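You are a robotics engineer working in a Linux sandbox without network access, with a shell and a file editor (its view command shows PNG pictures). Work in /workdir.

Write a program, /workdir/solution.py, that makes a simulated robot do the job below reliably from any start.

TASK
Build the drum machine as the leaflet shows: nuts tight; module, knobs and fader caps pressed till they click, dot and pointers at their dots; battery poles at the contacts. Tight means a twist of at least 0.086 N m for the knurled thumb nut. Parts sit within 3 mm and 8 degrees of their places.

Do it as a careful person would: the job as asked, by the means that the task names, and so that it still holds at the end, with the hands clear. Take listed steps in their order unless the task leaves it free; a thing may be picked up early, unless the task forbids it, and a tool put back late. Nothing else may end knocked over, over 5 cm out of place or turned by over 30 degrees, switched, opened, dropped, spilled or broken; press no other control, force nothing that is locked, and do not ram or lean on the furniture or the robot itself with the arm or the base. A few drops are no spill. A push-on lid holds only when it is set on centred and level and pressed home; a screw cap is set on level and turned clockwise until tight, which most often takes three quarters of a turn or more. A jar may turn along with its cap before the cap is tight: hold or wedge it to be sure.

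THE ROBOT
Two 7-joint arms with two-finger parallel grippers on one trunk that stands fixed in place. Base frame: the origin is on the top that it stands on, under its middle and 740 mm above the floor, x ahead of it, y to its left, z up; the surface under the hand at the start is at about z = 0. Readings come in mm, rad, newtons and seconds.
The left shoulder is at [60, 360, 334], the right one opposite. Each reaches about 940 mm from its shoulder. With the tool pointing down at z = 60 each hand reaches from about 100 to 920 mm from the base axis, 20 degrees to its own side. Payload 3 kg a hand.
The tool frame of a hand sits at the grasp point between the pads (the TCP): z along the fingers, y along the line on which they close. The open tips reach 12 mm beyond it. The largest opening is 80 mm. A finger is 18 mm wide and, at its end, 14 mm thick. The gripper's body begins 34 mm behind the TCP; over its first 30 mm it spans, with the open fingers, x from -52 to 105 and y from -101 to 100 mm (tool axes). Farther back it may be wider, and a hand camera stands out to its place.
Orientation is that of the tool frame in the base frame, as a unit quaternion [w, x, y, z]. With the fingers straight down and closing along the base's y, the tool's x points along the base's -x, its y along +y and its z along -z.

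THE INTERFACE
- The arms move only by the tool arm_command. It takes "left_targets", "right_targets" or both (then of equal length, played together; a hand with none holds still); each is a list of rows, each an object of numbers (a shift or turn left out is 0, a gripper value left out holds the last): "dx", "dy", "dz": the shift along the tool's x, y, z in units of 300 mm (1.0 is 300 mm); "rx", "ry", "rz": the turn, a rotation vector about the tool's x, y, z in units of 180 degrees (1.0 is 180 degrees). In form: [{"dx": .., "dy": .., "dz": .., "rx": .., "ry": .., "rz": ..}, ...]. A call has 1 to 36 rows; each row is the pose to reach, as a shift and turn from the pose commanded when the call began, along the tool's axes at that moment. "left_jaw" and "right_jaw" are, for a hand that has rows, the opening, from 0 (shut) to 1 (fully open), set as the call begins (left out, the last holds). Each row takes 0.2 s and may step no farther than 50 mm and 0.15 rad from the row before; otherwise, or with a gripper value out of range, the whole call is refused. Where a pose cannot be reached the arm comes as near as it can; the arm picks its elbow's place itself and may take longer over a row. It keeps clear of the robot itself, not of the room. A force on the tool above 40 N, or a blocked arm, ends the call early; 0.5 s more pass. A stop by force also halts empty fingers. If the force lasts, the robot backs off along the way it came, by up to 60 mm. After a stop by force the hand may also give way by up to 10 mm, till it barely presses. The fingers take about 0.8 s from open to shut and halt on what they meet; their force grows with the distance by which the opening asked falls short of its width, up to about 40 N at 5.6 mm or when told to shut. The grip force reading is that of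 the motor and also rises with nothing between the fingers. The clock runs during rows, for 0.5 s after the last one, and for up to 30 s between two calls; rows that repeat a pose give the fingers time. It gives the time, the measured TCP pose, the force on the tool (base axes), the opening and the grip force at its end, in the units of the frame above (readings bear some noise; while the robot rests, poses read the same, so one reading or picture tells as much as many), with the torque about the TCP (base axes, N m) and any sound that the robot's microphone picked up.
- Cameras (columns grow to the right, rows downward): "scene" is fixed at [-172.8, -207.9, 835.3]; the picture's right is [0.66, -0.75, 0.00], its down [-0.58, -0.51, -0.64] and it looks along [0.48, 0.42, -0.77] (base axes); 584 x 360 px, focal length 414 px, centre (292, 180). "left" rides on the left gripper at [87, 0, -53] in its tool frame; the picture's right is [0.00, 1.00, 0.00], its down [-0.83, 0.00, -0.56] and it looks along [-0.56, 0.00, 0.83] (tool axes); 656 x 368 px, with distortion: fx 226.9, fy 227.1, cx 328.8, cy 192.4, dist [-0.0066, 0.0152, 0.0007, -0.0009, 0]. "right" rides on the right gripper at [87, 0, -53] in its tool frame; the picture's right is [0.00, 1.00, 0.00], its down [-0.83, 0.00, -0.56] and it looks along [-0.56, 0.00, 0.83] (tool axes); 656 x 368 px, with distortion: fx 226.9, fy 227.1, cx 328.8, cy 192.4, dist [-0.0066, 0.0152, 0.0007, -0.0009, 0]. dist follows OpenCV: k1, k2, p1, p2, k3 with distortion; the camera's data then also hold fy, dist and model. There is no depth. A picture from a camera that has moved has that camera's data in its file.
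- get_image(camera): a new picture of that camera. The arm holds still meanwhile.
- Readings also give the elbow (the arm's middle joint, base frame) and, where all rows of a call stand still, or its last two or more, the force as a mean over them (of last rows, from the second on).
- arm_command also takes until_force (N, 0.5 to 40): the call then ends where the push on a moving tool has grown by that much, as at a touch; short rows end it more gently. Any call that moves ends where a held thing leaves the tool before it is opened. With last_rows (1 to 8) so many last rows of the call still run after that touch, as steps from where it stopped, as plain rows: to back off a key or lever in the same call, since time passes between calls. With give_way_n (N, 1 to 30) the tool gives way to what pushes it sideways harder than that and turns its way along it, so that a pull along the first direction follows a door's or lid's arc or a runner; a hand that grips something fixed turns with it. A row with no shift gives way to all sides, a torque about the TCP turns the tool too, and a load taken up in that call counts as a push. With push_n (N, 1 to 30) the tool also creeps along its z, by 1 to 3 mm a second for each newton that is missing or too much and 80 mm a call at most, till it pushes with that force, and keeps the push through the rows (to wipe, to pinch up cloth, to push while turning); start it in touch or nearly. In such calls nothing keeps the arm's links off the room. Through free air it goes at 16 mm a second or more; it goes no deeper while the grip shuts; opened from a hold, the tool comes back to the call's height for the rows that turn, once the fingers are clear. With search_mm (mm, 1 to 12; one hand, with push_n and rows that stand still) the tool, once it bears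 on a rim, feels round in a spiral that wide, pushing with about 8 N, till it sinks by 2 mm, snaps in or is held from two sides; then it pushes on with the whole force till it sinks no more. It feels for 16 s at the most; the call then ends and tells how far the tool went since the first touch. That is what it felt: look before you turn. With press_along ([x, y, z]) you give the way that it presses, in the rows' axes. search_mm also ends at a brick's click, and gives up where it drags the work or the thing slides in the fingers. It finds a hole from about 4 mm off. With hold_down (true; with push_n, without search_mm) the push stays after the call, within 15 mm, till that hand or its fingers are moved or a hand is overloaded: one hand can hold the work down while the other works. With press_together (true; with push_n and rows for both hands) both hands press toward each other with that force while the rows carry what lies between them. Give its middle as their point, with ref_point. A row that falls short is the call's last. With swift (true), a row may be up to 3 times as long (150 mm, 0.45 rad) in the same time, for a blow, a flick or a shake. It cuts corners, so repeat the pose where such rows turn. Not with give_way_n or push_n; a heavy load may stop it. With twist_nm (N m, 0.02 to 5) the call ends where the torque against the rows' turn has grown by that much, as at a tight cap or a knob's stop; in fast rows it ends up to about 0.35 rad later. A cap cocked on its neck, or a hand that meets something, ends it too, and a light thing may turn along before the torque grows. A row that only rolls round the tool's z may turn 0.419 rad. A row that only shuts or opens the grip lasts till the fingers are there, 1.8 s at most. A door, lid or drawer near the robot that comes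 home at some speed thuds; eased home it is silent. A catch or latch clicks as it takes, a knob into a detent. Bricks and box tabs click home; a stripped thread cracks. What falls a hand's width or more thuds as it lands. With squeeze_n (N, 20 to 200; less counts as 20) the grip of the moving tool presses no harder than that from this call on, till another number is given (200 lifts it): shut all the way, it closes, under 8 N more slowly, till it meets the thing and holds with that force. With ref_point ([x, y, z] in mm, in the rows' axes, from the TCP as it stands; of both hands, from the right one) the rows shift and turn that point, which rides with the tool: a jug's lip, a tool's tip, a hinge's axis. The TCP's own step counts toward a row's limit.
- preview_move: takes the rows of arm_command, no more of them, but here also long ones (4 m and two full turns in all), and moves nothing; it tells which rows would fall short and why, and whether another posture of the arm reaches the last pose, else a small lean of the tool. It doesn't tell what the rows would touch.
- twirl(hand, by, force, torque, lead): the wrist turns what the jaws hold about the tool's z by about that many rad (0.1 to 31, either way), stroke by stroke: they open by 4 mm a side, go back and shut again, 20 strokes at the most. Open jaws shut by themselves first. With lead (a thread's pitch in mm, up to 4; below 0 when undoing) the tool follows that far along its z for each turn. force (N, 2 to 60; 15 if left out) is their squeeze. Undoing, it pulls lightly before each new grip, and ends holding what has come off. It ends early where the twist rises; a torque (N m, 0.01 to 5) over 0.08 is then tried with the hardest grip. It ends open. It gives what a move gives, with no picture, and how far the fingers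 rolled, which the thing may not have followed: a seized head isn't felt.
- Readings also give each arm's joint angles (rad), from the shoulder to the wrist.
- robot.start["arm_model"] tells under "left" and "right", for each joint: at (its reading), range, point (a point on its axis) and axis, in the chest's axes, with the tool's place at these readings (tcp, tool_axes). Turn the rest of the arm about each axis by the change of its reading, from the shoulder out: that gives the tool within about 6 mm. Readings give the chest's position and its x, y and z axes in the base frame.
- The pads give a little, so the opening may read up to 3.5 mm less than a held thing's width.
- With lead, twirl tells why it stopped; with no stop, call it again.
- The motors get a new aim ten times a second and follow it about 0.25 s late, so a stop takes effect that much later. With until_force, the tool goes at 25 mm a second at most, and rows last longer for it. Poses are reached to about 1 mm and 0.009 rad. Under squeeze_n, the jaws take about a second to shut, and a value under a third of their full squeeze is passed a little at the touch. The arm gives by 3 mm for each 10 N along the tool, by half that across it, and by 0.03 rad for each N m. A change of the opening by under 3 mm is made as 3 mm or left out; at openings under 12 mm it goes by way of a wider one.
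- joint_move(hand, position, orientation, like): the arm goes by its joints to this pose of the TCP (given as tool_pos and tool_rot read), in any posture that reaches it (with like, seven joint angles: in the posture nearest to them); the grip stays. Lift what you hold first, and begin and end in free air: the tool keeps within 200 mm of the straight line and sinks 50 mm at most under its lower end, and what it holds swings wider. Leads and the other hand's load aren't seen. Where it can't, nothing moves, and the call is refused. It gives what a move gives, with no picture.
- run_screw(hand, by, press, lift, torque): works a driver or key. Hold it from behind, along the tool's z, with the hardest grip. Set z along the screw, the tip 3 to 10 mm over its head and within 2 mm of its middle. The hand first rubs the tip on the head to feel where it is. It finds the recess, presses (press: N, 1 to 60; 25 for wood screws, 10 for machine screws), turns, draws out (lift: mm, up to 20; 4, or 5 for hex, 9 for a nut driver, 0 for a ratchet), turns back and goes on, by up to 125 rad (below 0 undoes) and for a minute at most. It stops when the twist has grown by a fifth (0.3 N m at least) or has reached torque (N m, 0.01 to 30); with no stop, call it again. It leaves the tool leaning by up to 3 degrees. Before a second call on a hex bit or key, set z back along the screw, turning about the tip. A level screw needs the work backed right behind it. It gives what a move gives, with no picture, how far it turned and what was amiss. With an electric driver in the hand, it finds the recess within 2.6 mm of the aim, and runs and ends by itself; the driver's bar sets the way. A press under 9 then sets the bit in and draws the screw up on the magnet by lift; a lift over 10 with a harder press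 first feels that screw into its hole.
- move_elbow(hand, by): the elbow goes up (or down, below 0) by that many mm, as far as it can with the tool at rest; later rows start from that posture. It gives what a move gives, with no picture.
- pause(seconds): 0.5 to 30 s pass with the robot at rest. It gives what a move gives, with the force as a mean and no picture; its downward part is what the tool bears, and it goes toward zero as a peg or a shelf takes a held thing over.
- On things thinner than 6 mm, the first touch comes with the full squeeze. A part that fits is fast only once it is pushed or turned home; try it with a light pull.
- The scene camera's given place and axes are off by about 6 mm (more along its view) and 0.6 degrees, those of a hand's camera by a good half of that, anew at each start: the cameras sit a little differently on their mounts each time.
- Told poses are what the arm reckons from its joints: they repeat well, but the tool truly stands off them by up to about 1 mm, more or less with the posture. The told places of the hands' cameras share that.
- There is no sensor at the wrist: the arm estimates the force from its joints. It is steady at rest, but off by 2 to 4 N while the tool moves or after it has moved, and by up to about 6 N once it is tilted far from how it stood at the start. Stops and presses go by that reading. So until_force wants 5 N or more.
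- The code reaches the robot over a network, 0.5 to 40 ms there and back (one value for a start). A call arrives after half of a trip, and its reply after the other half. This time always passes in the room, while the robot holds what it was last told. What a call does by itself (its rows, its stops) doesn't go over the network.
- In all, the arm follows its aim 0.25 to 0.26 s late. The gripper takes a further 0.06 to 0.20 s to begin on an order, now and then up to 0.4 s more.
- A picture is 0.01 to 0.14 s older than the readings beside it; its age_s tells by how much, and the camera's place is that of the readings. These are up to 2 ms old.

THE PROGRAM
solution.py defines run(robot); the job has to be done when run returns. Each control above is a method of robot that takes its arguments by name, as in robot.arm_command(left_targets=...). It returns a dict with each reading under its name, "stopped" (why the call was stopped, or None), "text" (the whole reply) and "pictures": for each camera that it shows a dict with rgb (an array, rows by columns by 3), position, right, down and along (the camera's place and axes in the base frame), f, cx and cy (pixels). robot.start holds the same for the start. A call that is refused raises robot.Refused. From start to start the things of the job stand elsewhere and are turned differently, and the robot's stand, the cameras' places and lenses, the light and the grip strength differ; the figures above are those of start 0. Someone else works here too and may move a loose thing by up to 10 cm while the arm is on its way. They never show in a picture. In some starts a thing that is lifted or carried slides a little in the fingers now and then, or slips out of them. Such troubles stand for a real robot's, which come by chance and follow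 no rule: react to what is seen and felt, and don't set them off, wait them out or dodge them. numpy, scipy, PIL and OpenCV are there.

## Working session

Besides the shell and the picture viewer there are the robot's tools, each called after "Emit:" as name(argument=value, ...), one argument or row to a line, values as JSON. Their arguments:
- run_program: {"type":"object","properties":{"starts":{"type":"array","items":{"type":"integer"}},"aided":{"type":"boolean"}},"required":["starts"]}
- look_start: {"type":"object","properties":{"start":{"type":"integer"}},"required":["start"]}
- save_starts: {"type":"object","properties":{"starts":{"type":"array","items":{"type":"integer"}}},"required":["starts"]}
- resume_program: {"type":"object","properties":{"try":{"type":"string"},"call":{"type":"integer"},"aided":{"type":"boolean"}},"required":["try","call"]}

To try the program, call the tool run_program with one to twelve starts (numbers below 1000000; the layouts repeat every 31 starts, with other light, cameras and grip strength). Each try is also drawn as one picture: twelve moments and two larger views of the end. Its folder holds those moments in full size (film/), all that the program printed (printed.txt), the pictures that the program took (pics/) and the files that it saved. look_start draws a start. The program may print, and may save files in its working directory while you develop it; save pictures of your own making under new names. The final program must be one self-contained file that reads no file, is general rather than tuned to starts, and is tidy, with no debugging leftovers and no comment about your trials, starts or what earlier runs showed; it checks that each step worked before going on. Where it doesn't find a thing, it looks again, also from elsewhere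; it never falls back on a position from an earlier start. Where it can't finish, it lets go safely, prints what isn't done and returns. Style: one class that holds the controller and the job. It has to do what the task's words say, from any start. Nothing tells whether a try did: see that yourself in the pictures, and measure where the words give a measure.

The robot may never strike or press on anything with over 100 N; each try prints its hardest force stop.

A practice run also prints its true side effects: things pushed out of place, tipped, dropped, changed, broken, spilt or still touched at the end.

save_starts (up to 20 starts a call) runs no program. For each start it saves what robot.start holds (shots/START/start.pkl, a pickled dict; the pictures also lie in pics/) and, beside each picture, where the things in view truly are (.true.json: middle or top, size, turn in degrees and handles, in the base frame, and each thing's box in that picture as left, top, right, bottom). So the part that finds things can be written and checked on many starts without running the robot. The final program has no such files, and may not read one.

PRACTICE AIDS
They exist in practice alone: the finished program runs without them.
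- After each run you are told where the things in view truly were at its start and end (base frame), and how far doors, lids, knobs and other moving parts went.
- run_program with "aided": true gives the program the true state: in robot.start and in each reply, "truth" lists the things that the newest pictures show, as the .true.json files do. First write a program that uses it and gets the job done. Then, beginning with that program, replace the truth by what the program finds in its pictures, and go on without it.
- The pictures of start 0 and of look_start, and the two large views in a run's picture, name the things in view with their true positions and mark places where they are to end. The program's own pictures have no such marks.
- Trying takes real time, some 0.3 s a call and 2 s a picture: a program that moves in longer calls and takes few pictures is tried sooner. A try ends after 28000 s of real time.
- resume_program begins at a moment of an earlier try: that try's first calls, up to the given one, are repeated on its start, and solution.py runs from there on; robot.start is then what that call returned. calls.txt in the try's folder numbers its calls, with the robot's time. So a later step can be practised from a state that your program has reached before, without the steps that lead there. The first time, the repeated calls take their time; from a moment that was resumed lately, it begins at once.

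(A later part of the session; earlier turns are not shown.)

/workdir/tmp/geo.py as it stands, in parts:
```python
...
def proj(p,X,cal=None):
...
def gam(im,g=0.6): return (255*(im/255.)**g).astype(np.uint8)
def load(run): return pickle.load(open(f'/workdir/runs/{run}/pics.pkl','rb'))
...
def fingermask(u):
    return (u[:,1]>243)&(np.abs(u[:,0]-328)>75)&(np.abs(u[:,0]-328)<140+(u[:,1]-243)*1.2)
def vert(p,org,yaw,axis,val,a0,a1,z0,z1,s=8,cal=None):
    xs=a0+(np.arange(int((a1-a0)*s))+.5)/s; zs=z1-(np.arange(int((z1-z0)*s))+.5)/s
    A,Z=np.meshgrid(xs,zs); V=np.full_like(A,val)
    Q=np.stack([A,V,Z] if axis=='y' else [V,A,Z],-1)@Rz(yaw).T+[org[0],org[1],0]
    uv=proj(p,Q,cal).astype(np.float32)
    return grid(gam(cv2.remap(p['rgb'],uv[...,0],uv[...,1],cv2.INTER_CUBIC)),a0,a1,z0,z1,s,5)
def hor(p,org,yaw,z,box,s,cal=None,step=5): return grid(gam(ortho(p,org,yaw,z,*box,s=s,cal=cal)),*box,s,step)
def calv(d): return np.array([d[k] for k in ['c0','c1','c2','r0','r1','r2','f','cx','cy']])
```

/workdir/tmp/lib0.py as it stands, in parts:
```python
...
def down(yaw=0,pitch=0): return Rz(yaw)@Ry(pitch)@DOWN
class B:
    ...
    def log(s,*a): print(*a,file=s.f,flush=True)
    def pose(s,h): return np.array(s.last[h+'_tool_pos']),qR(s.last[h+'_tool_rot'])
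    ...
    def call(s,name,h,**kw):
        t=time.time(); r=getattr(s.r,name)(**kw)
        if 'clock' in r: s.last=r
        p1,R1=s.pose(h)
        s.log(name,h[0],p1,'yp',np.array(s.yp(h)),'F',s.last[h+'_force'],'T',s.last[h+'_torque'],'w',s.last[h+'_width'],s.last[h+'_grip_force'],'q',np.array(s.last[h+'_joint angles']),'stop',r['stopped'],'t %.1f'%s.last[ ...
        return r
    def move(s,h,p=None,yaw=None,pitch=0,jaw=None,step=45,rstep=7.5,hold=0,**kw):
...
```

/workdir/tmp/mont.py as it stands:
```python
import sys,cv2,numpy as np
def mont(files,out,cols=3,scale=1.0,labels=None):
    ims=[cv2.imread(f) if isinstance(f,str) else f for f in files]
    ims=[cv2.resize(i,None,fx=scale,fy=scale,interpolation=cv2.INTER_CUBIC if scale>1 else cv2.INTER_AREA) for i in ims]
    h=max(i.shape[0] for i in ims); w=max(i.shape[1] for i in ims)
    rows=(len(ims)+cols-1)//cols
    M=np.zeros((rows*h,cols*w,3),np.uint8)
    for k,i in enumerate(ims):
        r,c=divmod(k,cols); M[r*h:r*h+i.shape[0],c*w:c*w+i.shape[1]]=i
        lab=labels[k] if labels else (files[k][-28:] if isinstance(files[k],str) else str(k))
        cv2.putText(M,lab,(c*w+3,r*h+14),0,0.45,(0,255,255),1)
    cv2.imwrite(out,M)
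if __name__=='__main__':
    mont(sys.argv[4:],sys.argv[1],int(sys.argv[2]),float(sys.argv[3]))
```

View /workdir/tmp/a.png

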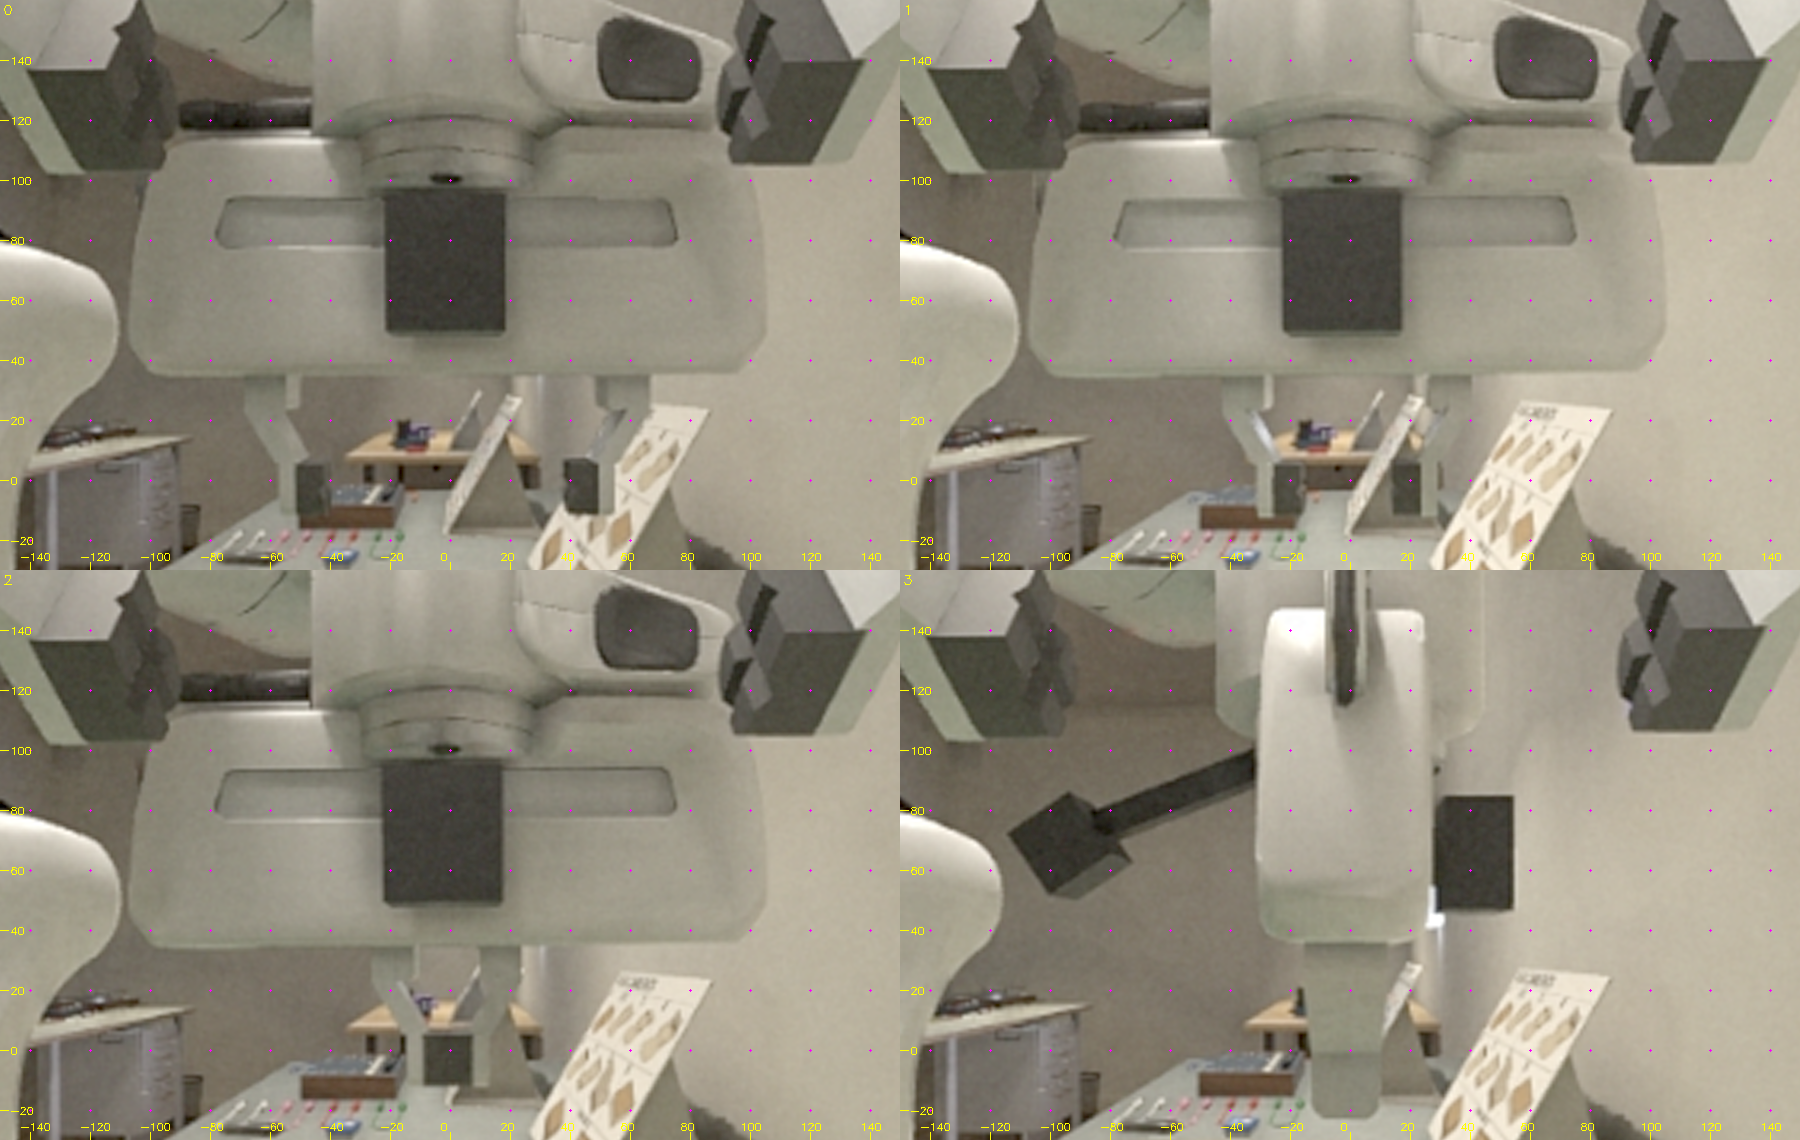

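```bash
cd /workdir; grep -B1 "stop stopped" runs/006_start5/log.txt | head -9 | sed 's/ q \[[^]]*\]//' | cut -c1-330
cd tmp; cat > t3.py <<'E'
from geo import *
P=load('006_start5')
ims=[np.ascontiguousarray(gam(cv2.resize(P[k]['rgb'][228:348,168:488],None,fx=3,fy=3,interpolation=cv2.INTER_CUBIC))[::-1,::-1,::-1]) for k in [1,3,5]]
ims.append(np.ascontiguousarray(gam(cv2.resize(P[6]['rgb'][228:348,168:488],None,fx=3,fy=3,interpolation=cv2.INTER_CUBIC))[::-1,::-1,::-1]))
mont(ims,'a.png',2,1)
E
python3 t3.py
```

```text
  want [400. 150. 260.] 0 0 30 {}
arm_command l [392.4 152.6 258.4] yp [-32.42  -1.94] F [0.3, -0.2, 1.4] T [-0.1, 0.17, 0.08] w 29.9 0.0 stop stopped in row 10 (right hand): the force on the tool passed its limit at 46 N (the readings are from after the stop) (hand on the other arm); the commanded pose is now the measured one t 34.7 real 2.6 stops so far: 1, th
--
  want [400. 150. 260.] 0 0 12 {}
arm_command l [387.5 150.2 258.9] yp [-17.38  -2.68] F [-0.3, -0.3, 1.1] T [-0.09, 0.0, 0.14] w 12.0 0.0 stop stopped in row 5 (right hand): the force on the tool passed its limit at 46 N (the readings are from after the stop) (hand on the other arm); the commanded pose is now the measured one t 36.1 real 1.5 stops so far: 2, th
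--
  want [400. 150. 260.] 0 0 0 {}
arm_command l [394.4 151.8 261.2] yp [-6.32 -0.97] F [-0.5, -0.2, 1.6] T [-0.13, 0.03, 0.12] w 0.0 0.2 stop stopped in row 4 (left hand): the force on the tool passed its limit at 40 N (the readings are from after the stop); the commanded pose is now the measured one t 37.4 real 1.3 stops so far: 3, the hardest at 46 N | stopped
--
```

View /workdir/tmp/a.png

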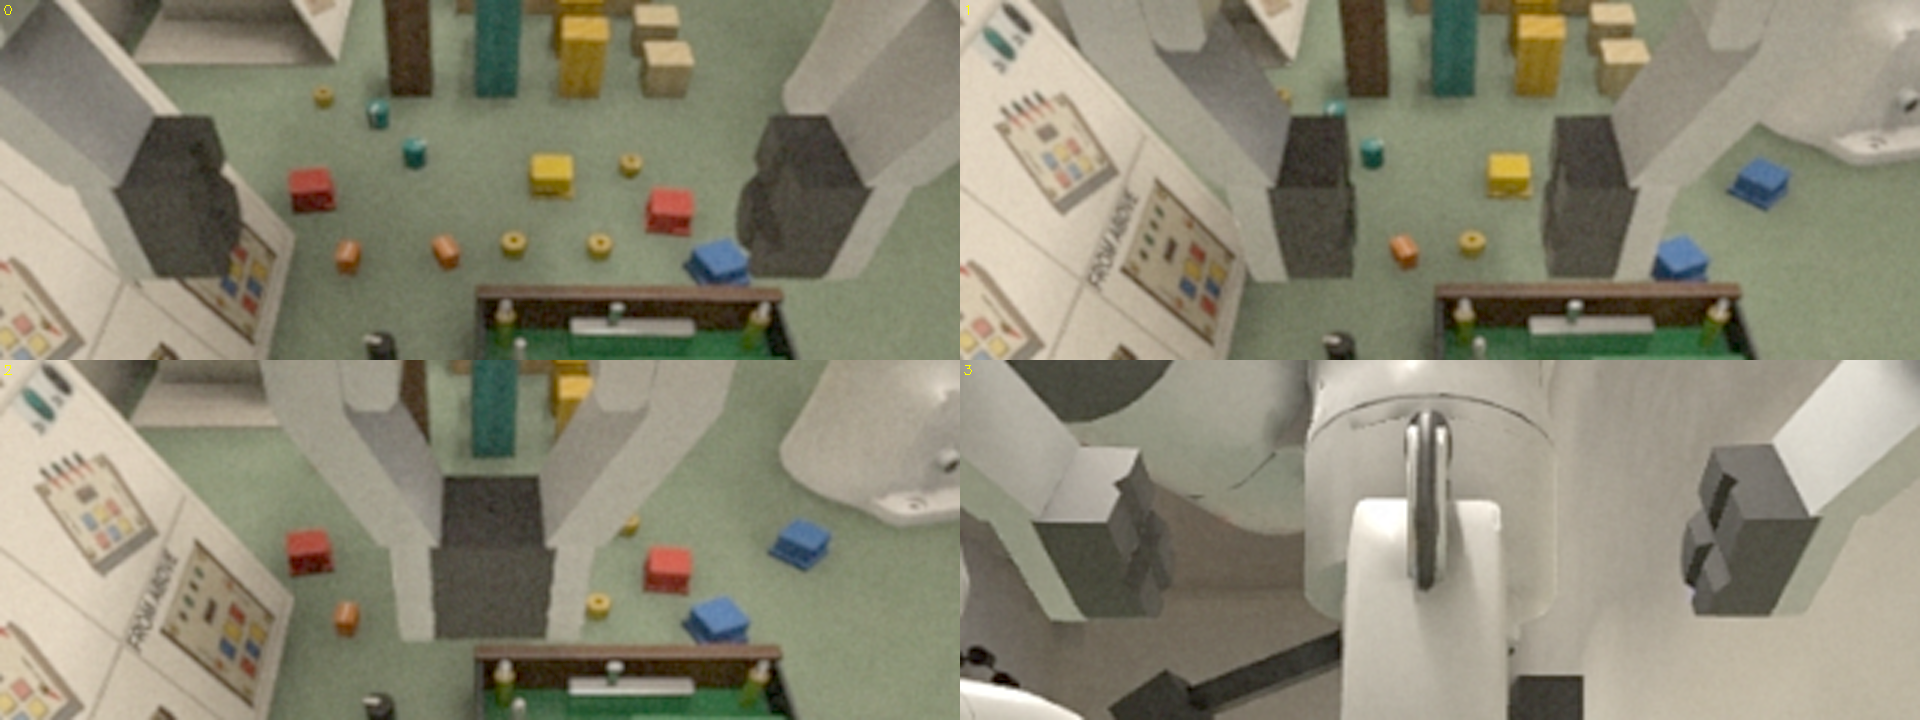

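```bash
cd /workdir
cat > tmp/kin.py <<'E'
import numpy as np, pickle
from scipy.spatial.transform import Rotation as Rot
np.set_printoptions(precision=2, suppress=True, linewidth=200)
M=pickle.load(open('/workdir/shots/5/start.pkl','rb'))['arm_model']
def Rz(a): return Rot.from_euler('z',a,degrees=True).as_matrix()
DOWN=np.diag([-1.,1,-1])
def fk(h,q):
    m=M[h]; R=np.eye(3); t=np.array([0,0,334.]); P=[];A=[]
    for i in range(7):
        a=np.array(m['axis'][i]); p=np.array(m['point'][i]); P.append(R@p+t); A.append(R@a)
        Q=Rot.from_rotvec(a/np.linalg.norm(a)*(q[i]-m['at'][i])).as_matrix()
        t=t+R@(p-Q@p); R=R@Q
    return R@m['tcp']+t,R@np.array(m['tool_axes']).T,np.array(P),np.array(A)
def ik(h,p,R,q,fix=None):
    q=np.array(q,float); lim=np.array(M[h]['range'])
    for it in range(100):
        t,Rt,P,A=fk(h,q); e=np.r_[(p-t)/300,Rot.from_matrix(R@Rt.T).as_rotvec()]
        if np.linalg.norm(e)<1e-4: return q
        J=np.vstack([np.cross(A,t-P).T/300,A.T])
        if fix is not None: J[:,fix]=0
        d=J.T@np.linalg.solve(J@J.T+1e-3*np.eye(6),e); q=np.clip(q+d*min(1,.3/abs(d).max()),lim[:,0],lim[:,1])
    return None
if __name__=='__main__':
    print(fk('left',[0.44,0.13,0.33,2.81,-0.21,0.21,0.97])[0], fk('left',np.zeros(7))[2],fk('left',np.zeros(7))[3],fk('left',np.zeros(7))[:2]);print(fk('right',np.zeros(7))[3],fk('right',np.zeros(7))[:2])
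    for r in [170,200,240,280]:
      for z in [15,80]:
        for q5 in [1.0,1.5,2.0,2.5]:
            best=None
            for q3 in (-1.5,-.5,0,.5,1.5):
              for q2 in (-.3,.3):
                q=ik('left',np.array([60+r,360,z]),DOWN,[-q3,q2,q3,2.9,q5,0,-q5],4)
                if q is not None:
                    e=fk('left',q)[2][3]
                    if best is None or e[2]>best[1][2]: best=(q,e)
            print(r,z,q5,best)
E
python3 tmp/kin.py
```

```text
[310.72  90.35  72.16] [[  60.    360.    334.  ]
 [  60.    360.    334.  ]
 [  59.96  360.03  650.07]
 [ 142.44  360.    650.  ]
 [  59.91  360.01 1034.02]
 [  59.91  360.01 1034.02]
 [ -28.11  360.04 1141.02]] [[ 0.  0. -1.]
 [ 0.  1.  0.]
 [-0.  0. -1.]
 [ 0.  1.  0.]
 [ 0.  0. -1.]
 [ 0.  1.  0.]
 [-0.  0. -1.]] (array([ -28.11,  360.01, 1241.02]), array([[ 1.,  0.,  0.],
       [-0.,  1., -0.],
       [-0.,  0.,  1.]]))
[[ 0.  0.  1.]
 [-0.  1.  0.]
 [-0.  0.  1.]
 [-0.  1.  0.]
 [ 0. -0.  1.]
 [-0.  1.  0.]
 [-0.  0.  1.]] (array([ -27.9 , -360.04, 1241.11]), array([[ 1., -0., -0.],
       [ 0.,  1.,  0.],
       [ 0., -0.,  1.]]))
170 15 1.0 None
170 15 1.5 None
170 15 2.0 None
170 15 2.5 (array([ 0.51,  0.31, -0.16,  2.9 ,  2.5 ,  0.08, -2.15]), array([218.54, 287.66, 610.2 ]))
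170 80 1.0 None
170 80 1.5 None
170 80 2.0 None
170 80 2.5 (array([ 1.89, -0.13, -1.62,  2.95,  2.5 , -0.22, -2.24]), array([152.74, 377.96, 646.64]))
200 15 1.0 None
200 15 1.5 None
200 15 2.0 (array([-1.78, -0.44,  2.34,  2.97,  2.  ,  0.35, -1.41]), array([156.1 , 188.76, 594.97]))
200 15 2.5 (array([ 0.27,  0.33,  0.  ,  2.81,  2.5 , -0.  , -2.23]), array([234.43, 312.56, 605.98]))
200 80 1.0 None
200 80 1.5 None
200 80 2.0 (array([-1.23,  0.34,  1.55,  2.97,  2.  , -0.38, -1.71]), array([173.49, 434.68, 630.98]))
200 80 2.5 (array([ 2.19, -0.17, -1.97,  2.86,  2.5 , -0.27, -2.3 ]), array([171.74, 385.16, 639.86]))
240 15 1.0 (array([-0.52,  0.41,  0.74,  3.01,  1.  , -0.32, -0.8 ]), array([244.14, 402.06, 600.41]))
240 15 1.5 None
240 15 2.0 (array([ 0.34,  0.33, -0.  ,  2.81,  2.  ,  0.  , -1.66]), array([230.13, 299.38, 606.09]))
240 15 2.5 (array([ 0.04,  0.38,  0.16,  2.68,  2.5 , -0.1 , -2.31]), array([252.11, 339.16, 597.27]))
240 80 1.0 None
240 80 1.5 None
240 80 2.0 (array([-1.1 ,  0.44,  1.36,  2.83,  2.  , -0.47, -1.81]), array([199.41, 457.13, 612.9 ]))
240 80 2.5 (array([ 2.39, -0.24, -2.2 ,  2.73,  2.5 , -0.33, -2.35]), array([195.5 , 395.24, 629.07]))
280 15 1.0 (array([-0.15,  0.33,  0.39,  2.92,  1.  , -0.15, -0.78]), array([236.98, 355.81, 608.43]))
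280 15 1.5 (array([ 0.15,  0.33,  0.16,  2.82,  1.5 , -0.05, -1.2 ]), array([236.67, 320.64, 605.83]))
280 15 2.0 (array([-0.22,  0.43,  0.46,  2.67,  2.  , -0.21, -1.8 ]), array([261.48, 366.45, 590.93]))
280 15 2.5 (array([-0.11,  0.44,  0.28,  2.56,  2.5 , -0.2 , -2.37]), array([268.19, 360.9 , 585.6 ]))
280 80 1.0 (array([ 1.97,  0.24, -1.66,  3.  ,  1.  ,  0.29, -0.67]), array([109.11, 264.67, 642.49]))
280 80 1.5 (array([ 1.95,  0.86, -1.47,  2.94,  1.5 ,  0.86, -0.93]), array([ 46.13, 101.99, 533.75]))
280 80 2.0 (array([-1.03,  0.54,  1.26,  2.7 ,  2.  , -0.57, -1.89]), array([222.59, 477.7 , 591.61]))
280 80 2.5 (array([ 2.49, -0.32, -2.32,  2.6 ,  2.5 , -0.39, -2.4 ]), array([217.96, 405.11, 616.28]))
```

```bash
cd /workdir; cat >> tmp/lib0.py <<'E'
def Rq(R):
    x,y,z,w=Rot.from_matrix(R).as_quat(); return [float(w),float(x),float(y),float(z)]
def fk(M,h,q):
    m=M[h]; R=np.eye(3); t=np.array([0,0,334.]); P=[];A=[]
    for i in range(7):
        a=np.array(m['axis'][i]); p=np.array(m['point'][i]); P.append(R@p+t); A.append(R@a)
        Q=Rot.from_rotvec(a/np.linalg.norm(a)*(q[i]-m['at'][i])).as_matrix()
        t=t+R@(p-Q@p); R=R@Q
    return R@m['tcp']+t,R@np.array(m['tool_axes']).T,np.array(P),np.array(A)
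def ik(M,h,p,R,q,fix=None):
    q=np.array(q,float); lim=np.array(M[h]['range'])
    for it in range(100):
        t,Rt,P,A=fk(M,h,q); e=np.r_[(p-t)/300,Rot.from_matrix(R@Rt.T).as_rotvec()]
        if np.linalg.norm(e)<1e-4: return q
        J=np.vstack([np.cross(A,t-P).T/300,A.T])
        if fix is not None: J[:,fix]=0
        d=J.T@np.linalg.solve(J@J.T+1e-3*np.eye(6),e); q=np.clip(q+d*min(1,.3/abs(d).max()),lim[:,0],lim[:,1])
    return None
def jm(b,h,p,yaw,seed,fix=None,pitch=0):
    q=ik(b.r.start['arm_model'],h,np.array(p,float),down(yaw,pitch),seed,fix); b.log('  jm',p,yaw,q)
    try: b.call('joint_move',h,hand=h,position=[float(v) for v in p],orientation=Rq(down(yaw,pitch)),like=[float(v) for v in q])
    except b.r.Refused as e: b.log('refused',e)
def raw(b,h,n=1,**d):
    kw={k:d.pop(k) for k in list(d) if k not in('dx','dy','dz','rx','ry','rz')}
    row={k:v/(300 if k[0]=='d' else 180) for k,v in d.items()} or {'dx':0.}
    return b.call('arm_command',h,**{h+'_targets':[row]*n},**kw)
E
cat tmp/lib0.py > solution.py; cat >> solution.py <<'E'
def run(robot):
    b=B(robot)
    jm(b,'right',[300,-700,400],-54,[-.9,-.2,0,2.2,0,1,0],2)
    jm(b,'left',[350,60,130],0,[.8,0,0,2.5,0,.5,.8],2)
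    b.move('left',[350,60,70],0)
    for d in [0,.3,.3,.3,.3,-.3,-.3,-.3,-.3,1,-1]: raw(b,'left',dx=d)
    for d in [.3,.3,-.3,-.3]: raw(b,'left',dy=d)
    for d in [.3,.3,-.3,-.3]: raw(b,'left',rz=d)
    for d in [-5,5,-5,5]: raw(b,'left',dz=d)
    raw(b,'left',n=10)
    b.move('left',[350,60,160],0)
    jm(b,'left',[300,340,160],0,[0,.1,0,2.8,2.4,0,-2.4],4)
    b.move('left',[290,340,40],0)
    b.move('left',[250,360,40],0)
    b.move('left',[250,360,40],60)
    b.move('left',[250,360,130],60)
    b.move('left',[349,85,130],0)
    b.move('left',[349,85,70],0)
    b.move('left',[349,85,160],0)
    jm(b,'left',[450,200,200],0,[.4,0,0,2.5,0,.5,.4],2)
E
```

```text
(no output)
```

Emit:
run_program(
  starts=[5],
  aided=true,
)

```text
start 5: the program crashed; ended at 26 s after 28 calls; force stops 0; side effects: none; picture: runs/007_start5/film.png
truly, at the start (base frame, mm): drum machine case middle [310.0, 31.0, 26.0], turned -90.0 degrees; square battery middle [477.0, 198.0, 9.0], turned 57.0 degrees; red drum pad middle [259.0, -200.0, 9.0], turned -8.0 degrees; blue drum pad middle [153.0, -231.0, 9.0], turned 45.0 degrees; yellow drum pad middle [148.0, -18.0, 9.0], turned 89.0 degrees; blue drum pad middle [235.0, -140.0, 9.0], turned 112.0 degrees; yellow drum pad middle [344.0, -243.0, 9.0], turned -2.0 degrees; red drum pad middle [527.0, -225.0, 9.0], turned 11.0 degrees; face plate middle [275.0, 324.0, 9.0], turned -35.0 degrees; sound module middle [539.0, 363.0, 8.0], turned -86.0 degrees; knurled thumb nut middle [315.0, -161.0, 6.0], turned 88.0 degrees; knurled thumb nut middle [536.0, -362.0, 6.0], turned 61.0 degrees; knurled thumb nut middle [281.0, -261.0, 6.0], turned 92.0 degrees; knurled thumb nut middle [375.0, -163.0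, 6.0], turned 127.0 degrees; black pointer knob middle [481.0, 4.0, 9.0], turned 19.0 degrees; teal pointer knob middle [451.0, -274.0, 9.0], turned 102.0 degrees
truly, at the end (base frame, mm): drum machine case middle [310.0, 31.0, 26.0], turned -90.0 degrees; square battery middle [477.0, 198.0, 9.0], turned 57.0 degrees; red drum pad middle [259.0, -200.0, 9.0], turned -8.0 degrees; blue drum pad middle [153.0, -231.0, 9.0], turned 45.0 degrees; yellow drum pad middle [148.0, -18.0, 9.0], turned 89.0 degrees; blue drum pad middle [235.0, -140.0, 9.0], turned 112.0 degrees; yellow drum pad middle [344.0, -243.0, 9.0], turned -2.0 degrees; red drum pad middle [527.0, -225.0, 9.0], turned 11.0 degrees; face plate middle [275.0, 324.0, 9.0], turned -35.0 degrees; sound module middle [539.0, 363.0, 8.0], turned -86.0 degrees; knurled thumb nut middle [315.0, -161.0, 6.0], turned 88.0 degrees; knurled thumb nut middle [536.0, -362.0, 6.0], turned 61.0 degrees; knurled thumb nut middle [281.0, -261.0, 6.0], turned 92.0 degrees; knurled thumb nut middle [375.0, -163.0, 6.0], turned 127.0 degrees; black pointer knob middle [481.0, 4.0, 9.0], turned 19.0 degrees; teal pointer knob middle [451.0, -274.0, 9.0], turned 102.0 degrees
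Traceback (most recent call last):
  File "solution.py", line 92, in run
    jm(b,'left',[300,340,160],0,[0,.1,0,2.8,2.4,0,-2.4],4)
    ~~^^^^^^^^^^^^^^^^^^^^^^^^^^^^^^^^^^^^^^^^^^^^^^^^^^^^
  File "solution.py", line 75, in jm
    try: b.call('joint_move',h,hand=h,position=[float(v) for v in p],orientation=Rq(down(yaw,pitch)),like=[float(v) for v in q])
                                                                                                                             ^
TypeError: 'NoneType' object is not iterable
```

```bash
cd /workdir; cat runs/007_start5/log.txt | sed 's/ F \[[^]]*\] T \[[^]]*\] w [0-9.]* [0-9.]*//; s/arm_command/ac/; s/stop None//' | grep -v want| cut -c1-260
```

```text
  jm [300, -700, 400] -54 [-0.96 -0.45  0.    2.35 -0.    1.24 -0.01]
joint_move r [ 299.4 -700.   399.6] yp [-54.    0.2] q [-0.93 -0.44 -0.03  2.35 -0.01  1.24 -0.  ]  t 2.7 real 2.6 
  jm [350, 60, 130] 0 [0.8  0.02 0.   2.67 0.   0.44 0.8 ]
joint_move l [349.8  59.9 129.6] yp [ 0.   -0.11] q [ 0.47  0.02  0.33  2.68 -0.02  0.44  0.82]  t 4.4 real 1.6 
ac l [350.2  59.7  70.1] yp [ 0. -0.] q [ 0.5   0.22  0.26  2.65 -0.21  0.28  0.95]  t 5.3 real 1.0 
ac l [350.2  60.   70.4] yp [ 0. -0.] q [ 0.5   0.22  0.26  2.65 -0.21  0.28  0.95]  t 6.0 real 1.3 
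ac l [350.2  60.   70.4] yp [ 0. -0.] q [ 0.5   0.22  0.26  2.65 -0.21  0.28  0.95]  t 6.8 real 0.8 
ac l [349.1  59.8  70.2] yp [ 0. -0.] q [ 0.5   0.22  0.26  2.66 -0.21  0.28  0.95]  t 7.5 real 0.8 
ac l [349.2  59.8  70.3] yp [ 0. -0.] q [ 0.5   0.22  0.26  2.66 -0.21  0.28  0.95]  t 8.2 real 0.8 
ac l [349.2  59.8  70.2] yp [ 0. -0.] q [ 0.5   0.22  0.26  2.66 -0.21  0.28  0.95]  t 8.9 real 0.8 
ac l [349.2  59.8  70.2] yp [ 0. -0.] q [ 0.5   0.22  0.26  2.66 -0.21  0.28  0.95]  t 9.7 real 0.8 
ac l [349.2  59.8  70.2] yp [ 0. -0.] q [ 0.5   0.22  0.26  2.66 -0.21  0.28  0.95]  t 10.4 real 0.6 
ac l [349.2  59.8  70.2] yp [ 0. -0.] q [ 0.5   0.22  0.26  2.66 -0.21  0.28  0.95]  t 11.1 real 1.2 
ac l [350.3  59.9  70.3] yp [ 0. -0.] q [ 0.5   0.22  0.26  2.65 -0.21  0.28  0.95]  t 11.9 real 0.8 
ac l [349.4  59.7  70.3] yp [ 0. -0.] q [ 0.5   0.22  0.26  2.66 -0.21  0.28  0.95]  t 12.6 real 0.7 
ac l [350.4  59.8  70.3] yp [ 0. -0.] q [ 0.5   0.22  0.26  2.65 -0.21  0.28  0.95]  t 13.3 real 0.6 
ac l [350.3  59.9  70.2] yp [ 0. -0.] q [ 0.5   0.22  0.26  2.65 -0.21  0.28  0.95]  t 14.1 real 0.7 
ac l [350.3  61.1  70.1] yp [ 0. -0.] q [ 0.5   0.22  0.26  2.66 -0.21  0.28  0.95]  t 14.8 real 0.9 
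ac l [350.3  61.   70.2] yp [ 0. -0.] q [ 0.5   0.22  0.26  2.66 -0.21  0.28  0.95]  t 15.5 real 0.8 
ac l [350.4  59.7  70. ] yp [ 0. -0.] q [ 0.5   0.22  0.26  2.65 -0.21  0.28  0.95]  t 16.2 real 1.4 
ac l [350.3  59.9  70. ] yp [ 0. -0.] q [ 0.5   0.22  0.26  2.65 -0.21  0.28  0.95]  t 17.0 real 0.6 
ac l [350.4  59.9  70. ] yp [-0.46 -0.  ] q [ 0.5   0.22  0.26  2.65 -0.21  0.28  0.94]  t 17.7 real 0.8 
ac l [350.3  59.9  69.9] yp [-0.46 -0.  ] q [ 0.5   0.22  0.26  2.65 -0.21  0.28  0.95]  t 18.4 real 0.8 
ac l [350.3  59.8  69.9] yp [ 0. -0.] q [ 0.5   0.22  0.26  2.65 -0.21  0.28  0.95]  t 19.2 real 0.6 
ac l [350.3  60.1  75.3] yp [ 0. -0.] q [ 0.49  0.21  0.27  2.66 -0.19  0.29  0.94]  t 19.9 real 0.6 
ac l [350.1  60.   70.4] yp [ 0. -0.] q [ 0.5   0.22  0.26  2.65 -0.21  0.28  0.95]  t 20.6 real 0.9 
ac l [350.1  60.3  75.6] yp [ 0. -0.] q [ 0.49  0.2   0.27  2.66 -0.19  0.29  0.94]  t 21.4 real 1.2 
ac l [350.   60.   70.2] yp [ 0. -0.] q [ 0.5   0.22  0.26  2.65 -0.21  0.28  0.95]  t 22.1 real 0.9 
ac l [350.1  60.1  70.4] yp [ 0. -0.] q [ 0.5   0.22  0.26  2.65 -0.21  0.28  0.95]  t 24.6 real 2.2 
ac l [349.9  60.2 160. ] yp [-0.   -0.11] q [ 0.45 -0.07  0.36  2.67  0.05  0.53  0.77]  t 25.6 real 1.2 
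  jm [300, 340, 160] 0 None
```

```bash
cd /workdir; cat tmp/lib0.py > solution.py; cat >> solution.py <<'E'
def run(robot):
    b=B(robot); rng=np.random.default_rng(0)
    jm(b,'right',[300,-700,400],-54,[-.9,-.2,0,2.2,0,1,0],2)
    jm(b,'left',[350,60,90],0,[.8,0,0,2.5,0,.5,.8],2)
    c=np.array([350,60,90.]); yaw=0
    def step(ds,dyaw=0,tag=''):
        nonlocal c,yaw
        R=down(yaw); rows=[]
        for d in ds:
            a=R.T@np.array(d,float)/300; rows.append(dict(dx=float(a[0]),dy=float(a[1]),dz=float(a[2]),rz=-dyaw/180))
        b.last=robot.arm_command(left_targets=rows); c=c+ds[-1]; yaw+=dyaw
        b.log('E',tag,np.array(ds[-1]),round(dyaw,2),'err',b.pose('left')[0]-c,np.degrees(Rot.from_matrix(b.pose('left')[1]@down(yaw).T).as_rotvec()))
    for i in range(8): step([np.r_[rng.uniform(-.5,.5,2),4*(-1)**i]],rng.uniform(-.3,.3),'one row')
    for i in range(8):
        d=np.r_[rng.uniform(-.5,.5,2),0]; step([d+[3,3,3],d],0,'detour')
    for i in range(6):
        d=np.r_[rng.uniform(-.5,.5,2),10*(-1)**i]; step([d*(k+1)/10 for k in range(10)],0,'slow')
    for i in range(6):
        d=np.r_[rng.uniform(-.5,.5,2),20*(-1)**i]; step([d*(k+1)/4 for k in range(4)],0,'mid')
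    for i in range(6): step([np.r_[0,0,4*(-1)**i]],[2.3,-2,1.2,-1.4,.7,-.8][i],'turn')
    b.move('left',[350,60,160],0)
    jm(b,'left',[300,340,130],0,[0.1,.1,0,2.8,2.7,-.1,-2.6],4)
    b.move('left',[290,340,40],0)
    b.move('left',[250,360,40],0)
    b.move('left',[250,360,40],60)
    b.move('left',[250,360,130],60)
    b.move('left',[349,85,130],0)
    b.move('left',[349,85,70],0)
    b.move('left',[349,85,160],0)
    jm(b,'left',[450,200,200],0,[.4,0,0,2.5,0,.5,.4],2)
E
python3 - <<'E'
import sys; sys.path.insert(0,'/workdir/tmp')
from kin import *
print(ik('left',np.array([300,340,130.]),DOWN,[0.1,.1,0,2.8,2.7,-.1,-2.6],4))
E
```

```text
[-1.35  0.2   1.57  2.71  2.7  -0.48 -2.52]
```

Emit:
run_program(
  starts=[5],
  aided=true,
)

```text
start 5: the program ran to its end; ended at 66 s after 46 calls; force stops 0; side effects: none; picture: runs/008_start5/film.png
truly, at the start (base frame, mm): drum machine case middle [310.0, 31.0, 26.0], turned -90.0 degrees; square battery middle [477.0, 198.0, 9.0], turned 57.0 degrees; red drum pad middle [259.0, -200.0, 9.0], turned -8.0 degrees; blue drum pad middle [153.0, -231.0, 9.0], turned 45.0 degrees; yellow drum pad middle [148.0, -18.0, 9.0], turned 89.0 degrees; blue drum pad middle [235.0, -140.0, 9.0], turned 112.0 degrees; yellow drum pad middle [344.0, -243.0, 9.0], turned -2.0 degrees; red drum pad middle [527.0, -225.0, 9.0], turned 11.0 degrees; face plate middle [275.0, 324.0, 9.0], turned -35.0 degrees; sound module middle [539.0, 363.0, 8.0], turned -86.0 degrees; knurled thumb nut middle [315.0, -161.0, 6.0], turned 88.0 degrees; knurled thumb nut middle [536.0, -362.0, 6.0], turned 61.0 degrees; knurled thumb nut middle [281.0, -261.0, 6.0], turned 92.0 degrees; knurled thumb nut middle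 [375.0, -163.0, 6.0], turned 127.0 degrees; black pointer knob middle [481.0, 4.0, 9.0], turned 19.0 degrees; teal pointer knob middle [451.0, -274.0, 9.0], turned 102.0 degrees
truly, at the end (base frame, mm): drum machine case middle [310.0, 31.0, 26.0], turned -90.0 degrees; square battery middle [477.0, 198.0, 9.0], turned 57.0 degrees; red drum pad middle [259.0, -200.0, 9.0], turned -8.0 degrees; blue drum pad middle [153.0, -231.0, 9.0], turned 45.0 degrees; yellow drum pad middle [148.0, -18.0, 9.0], turned 89.0 degrees; blue drum pad middle [235.0, -140.0, 9.0], turned 112.0 degrees; yellow drum pad middle [344.0, -243.0, 9.0], turned -2.0 degrees; red drum pad middle [527.0, -225.0, 9.0], turned 11.0 degrees; face plate middle [275.0, 324.0, 9.0], turned -35.0 degrees; sound module middle [539.0, 363.0, 8.0], turned -86.0 degrees; knurled thumb nut middle [315.0, -161.0, 6.0], turned 88.0 degrees; knurled thumb nut middle [536.0, -362.0, 6.0], turned 61.0 degrees; knurled thumb nut middle [281.0, -261.0, 6.0], turned 92.0 degrees; knurled thumb nut middle [375.0, -163.0, 6.0], turned 127.0 degrees; black pointer knob middle [481.0, 4.0, 9.0], turned 19.0 degrees; teal pointer knob middle [451.0, -274.0, 9.0], turned 102.0 degrees
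```

```bash
cd /workdir; cat runs/008_start5/log.txt | sed 's/ F \[[^]]*\] T \[[^]]*\] w [0-9.]* [0-9.]*//; s/arm_command/ac/; s/stop None//' | grep -v want| cut -c1-300
```

```text
  jm [300, -700, 400] -54 [-0.96 -0.45  0.    2.35 -0.    1.24 -0.01]
joint_move r [ 299.5 -699.9  400.1] yp [-53.75   0.26] q [-0.92 -0.45 -0.03  2.35 -0.01  1.24 -0.01]  t 2.7 real 2.1 
  jm [350, 60, 90] 0 [ 0.8   0.15  0.    2.67 -0.    0.33  0.8 ]
joint_move l [350.   60.4  89.7] yp [ 0.   -0.11] q [ 0.79  0.15  0.01  2.67 -0.01  0.32  0.81]  t 4.4 real 2.0 
E one row [ 0.14 -0.23  4.  ] -0.28 err [-0.64  0.43 -0.2 ] [0.   0.   0.28]
E one row [-0.48  0.31 -4.  ] 0.25 err [-0.05  0.12 -0.4 ] [0.   0.   0.03]
E one row [0.11 0.23 4.  ] 0.03 err [ 0.14 -0.21  0.2 ] [0. 0. 0.]
E one row [ 0.44  0.32 -4.  ] -0.3 err [-0.5  -0.63  0.5 ] [0.  0.  0.3]
E one row [ 0.36 -0.47  4.  ] 0.14 err [ 0.15  0.14 -0.6 ] [0.   0.   0.16]
E one row [-0.32  0.36 -4.  ] 0.02 err [-0.53 -0.33 -0.3 ] [0.   0.   0.14]
E one row [-0.2  -0.08  4.  ] -0.28 err [-0.23 -0.35 -0.2 ] [ 0.    0.   -0.04]
E one row [-0.38  0.17 -4.  ] 0.09 err [0.25 0.38 0.3 ] [ 0.    0.   -0.13]
E detour [ 0.12 -0.12  0.  ] 0 err [0.33 0.4  0.5 ] [ 0.    0.   -0.13]
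E detour [0.5  0.48 0.  ] 0 err [-0.26 -0.28  0.1 ] [ 0.    0.   -0.13]
E detour [0.19 0.15 0.  ] 0 err [-0.05  0.17  0.  ] [ 0.    0.   -0.13]
E detour [ 0.19 -0.11  0.  ] 0 err [-0.04  0.48  0.2 ] [ 0.    0.   -0.13]
E detour [-0.36  0.22  0.  ] 0 err [ 0.03 -0.14 -0.2 ] [ 0.    0.   -0.13]
E detour [ 0.03 -0.19  0.  ] 0 err [0.   0.05 0.3 ] [ 0.    0.   -0.13]
E detour [-0.01  0.39  0.  ] 0 err [0.31 0.06 0.4 ] [ 0.    0.   -0.13]
E detour [ 0.43 -0.14  0.  ] 0 err [-0.32 -0.1  -0.3 ] [ 0.    0.   -0.13]
E slow [ 0.07 -0.18 10.  ] 0 err [-0.19  0.08 -0.1 ] [ 0.    0.   -0.13]
E slow [  0.09  -0.16 -10.  ] 0 err [-0.48  0.24  0.  ] [ 0.    0.   -0.13]
E slow [-0.11  0.39 10.  ] 0 err [-0.18 -0.45  0.1 ] [ 0.    0.   -0.13]
E slow [ -0.27   0.12 -10.  ] 0 err [-0.    0.03 -0.5 ] [ 0.    0.   -0.13]
E slow [-0.42  0.33 10.  ] 0 err [ 0.01 -0.31  0.1 ] [ 0.    0.   -0.13]
E slow [  0.29  -0.26 -10.  ] 0 err [-0.37  0.05  0.  ] [ 0.    0.   -0.13]
E mid [ 0.38 -0.44 20.  ] 0 err [-0.05  0.09  0.4 ] [ 0.    0.   -0.13]
E mid [ -0.16  -0.35 -20.  ] 0 err [ 0.01  0.04 -0.3 ] [ 0.    0.   -0.13]
E mid [-0.05  0.3  20.  ] 0 err [-0.04 -0.65 -0.3 ] [ 0.    0.   -0.13]
E mid [ -0.27  -0.45 -20.  ] 0 err [ 0.23 -0.1   0.1 ] [ 0.    0.   -0.13]
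E mid [-0.1 -0.3 20. ] 0 err [-0.47 -0.    0.6 ] [ 0.    0.   -0.13]
E mid [ -0.41   0.08 -20.  ] 0 err [ 0.24  0.02 -0.3 ] [ 0.    0.   -0.13]
E turn [0 0 4] 2.3 err [-0.06  0.02 -0.3 ] [ 0.    0.   -0.13]
E turn [ 0  0 -4] -2 err [ 0.04  0.02 -0.2 ] [0.   0.   0.15]
E turn [0 0 4] 1.2 err [-0.06  0.12  0.  ] [ 0.    0.   -0.02]
E turn [ 0  0 -4] -1.4 err [-0.06  0.02 -0.4 ] [0.   0.   0.12]
E turn [0 0 4] 0.7 err [-0.16 -0.18  0.1 ] [ 0.    0.   -0.01]
E turn [ 0  0 -4] -0.8 err [-0.26 -0.08 -0.2 ] [ 0.11 -0.    0.22]
ac l [350.   60.6 160.7] yp [ 0.   -0.11] q [ 0.75 -0.07  0.05  2.67  0.01  0.54  0.8 ]  t 46.1 real 0.8 
  jm [300, 340, 130] 0 [-1.35  0.2   1.57  2.71  2.7  -0.48 -2.52]
joint_move l [299.6 340.  130.3] yp [-0.23 -0.23] q [-1.37  0.24  1.63  2.72  2.6  -0.49 -2.4 ]  t 51.4 real 5.1 
ac l [290.1 339.8  39.7] yp [0.11 0.11] q [-0.19  0.27  0.59  2.85  1.98 -0.16 -1.61]  t 52.9 real 1.9 
ac l [271.  349.   40.2] yp [ 0. -0.] q [ 0.05  0.21  0.35  2.91  2.04 -0.08 -1.65]  t 53.7 real 1.0 left hand out of reach, approached as far as the arm can: row 1 (row 1: the arm would meet the robot's body; short by 24.0 mm and 0.0 rad)
ac l [271.1 349.1  40.1] yp [1.15 0.  ] q [ 0.05  0.21  0.35  2.91  2.05 -0.08 -1.64]  t 54.4 real 1.2 left hand out of reach, approached as far as the arm can: row 1 (row 1: the arm would meet the robot's body; short by 3.0 mm and 0.122 rad)
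ac l [271.  349.1  40. ] yp [1.03 0.  ] q [ 0.05  0.21  0.35  2.91  2.05 -0.08 -1.64]  t 55.1 real 1.0 left hand out of reach, approached as far as the arm can: row 1 (row 1: the arm would meet the robot's body; short by 12.0 mm and 0.122 rad)
ac l [349.8  85.3 129.3] yp [0.11 0.34] q [ 2.42  0.65 -1.51  2.64  1.03  0.78  0.05]  t 59.7 real 4.4 
ac l [348.4  84.6  69. ] yp [ 0.11 -0.11] q [ 2.17  0.66 -1.19  2.61  1.24  0.65 -0.08]  t 60.6 real 1.7 
ac l [349.1  85.9 160.8] yp [ 0.11 -0.23] q [ 2.56  0.65 -1.68  2.66  0.96  0.82  0.08]  t 61.8 real 1.1 
  jm [450, 200, 200] 0 [ 0.39 -0.16  0.    2.64  0.    0.66  0.39]
joint_move l [449.5 199.7 200.4] yp [0.23 0.23] q [ 0.4  -0.15 -0.01  2.63 -0.    0.67  0.39]  t 66.0 real 3.6 
```

```bash
cd /workdir
cat > tmp/t5.py <<'E'
from geo import *
P=load('005_start5'); d=pickle.load(open('d5.pkl','rb')); c=calv(d)
T={'pad':[(259,-200,-8),(235,-140,112),(344,-243,-2),(148,-18,89)],'nut':[(315,-161,0),(375,-163,0)],'knob':[(481,4,19)]}
def best(X,n=2):
    o=[]
    for k,p in enumerate(P):
        u=proj(p,np.array([X],float),c)[0]
        if 40<u[0]<616 and 30<u[1]<330 and not fingermask(u[None])[0]: o.append((np.linalg.norm(p['position']-X),k))
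    return [k for _,k in sorted(o)[:n]]
ims=[]
for (x,y,a) in [(235,-140,112),(148,-18,89)]:
    for k in best((x,y,9),2): ims.append(hor(P[k],(x,y),a,18,(-24,24,-24,24),8,c))
for k in best((315,-161,6),2): ims.append(hor(P[k],(315,-161),0,12,(-24,24,-24,24),8,c))
for k in best((481,4,9),4): ims.append(hor(P[k],(481,4),19,17,(-24,24,-24,24),8,c))
for k in best((415,-160,9),2): ims.append(hor(P[k],(415,-160),0,14,(-24,24,-24,24),8,c))
ims.append(vert(P[57],(539,363),-86,'y',-9,-24,24,-14,34,8,c))
ims.append(vert(P[55],(539,363),-86,'x',-20,-24,24,-14,34,8,c))
ims.append(hor(P[54],(539,363),-86,15,(-24,24,-24,24),8,c))
mont(ims,'a.png',5,1)
E
cd tmp; python3 t5.py
```

```text
(no output)
```

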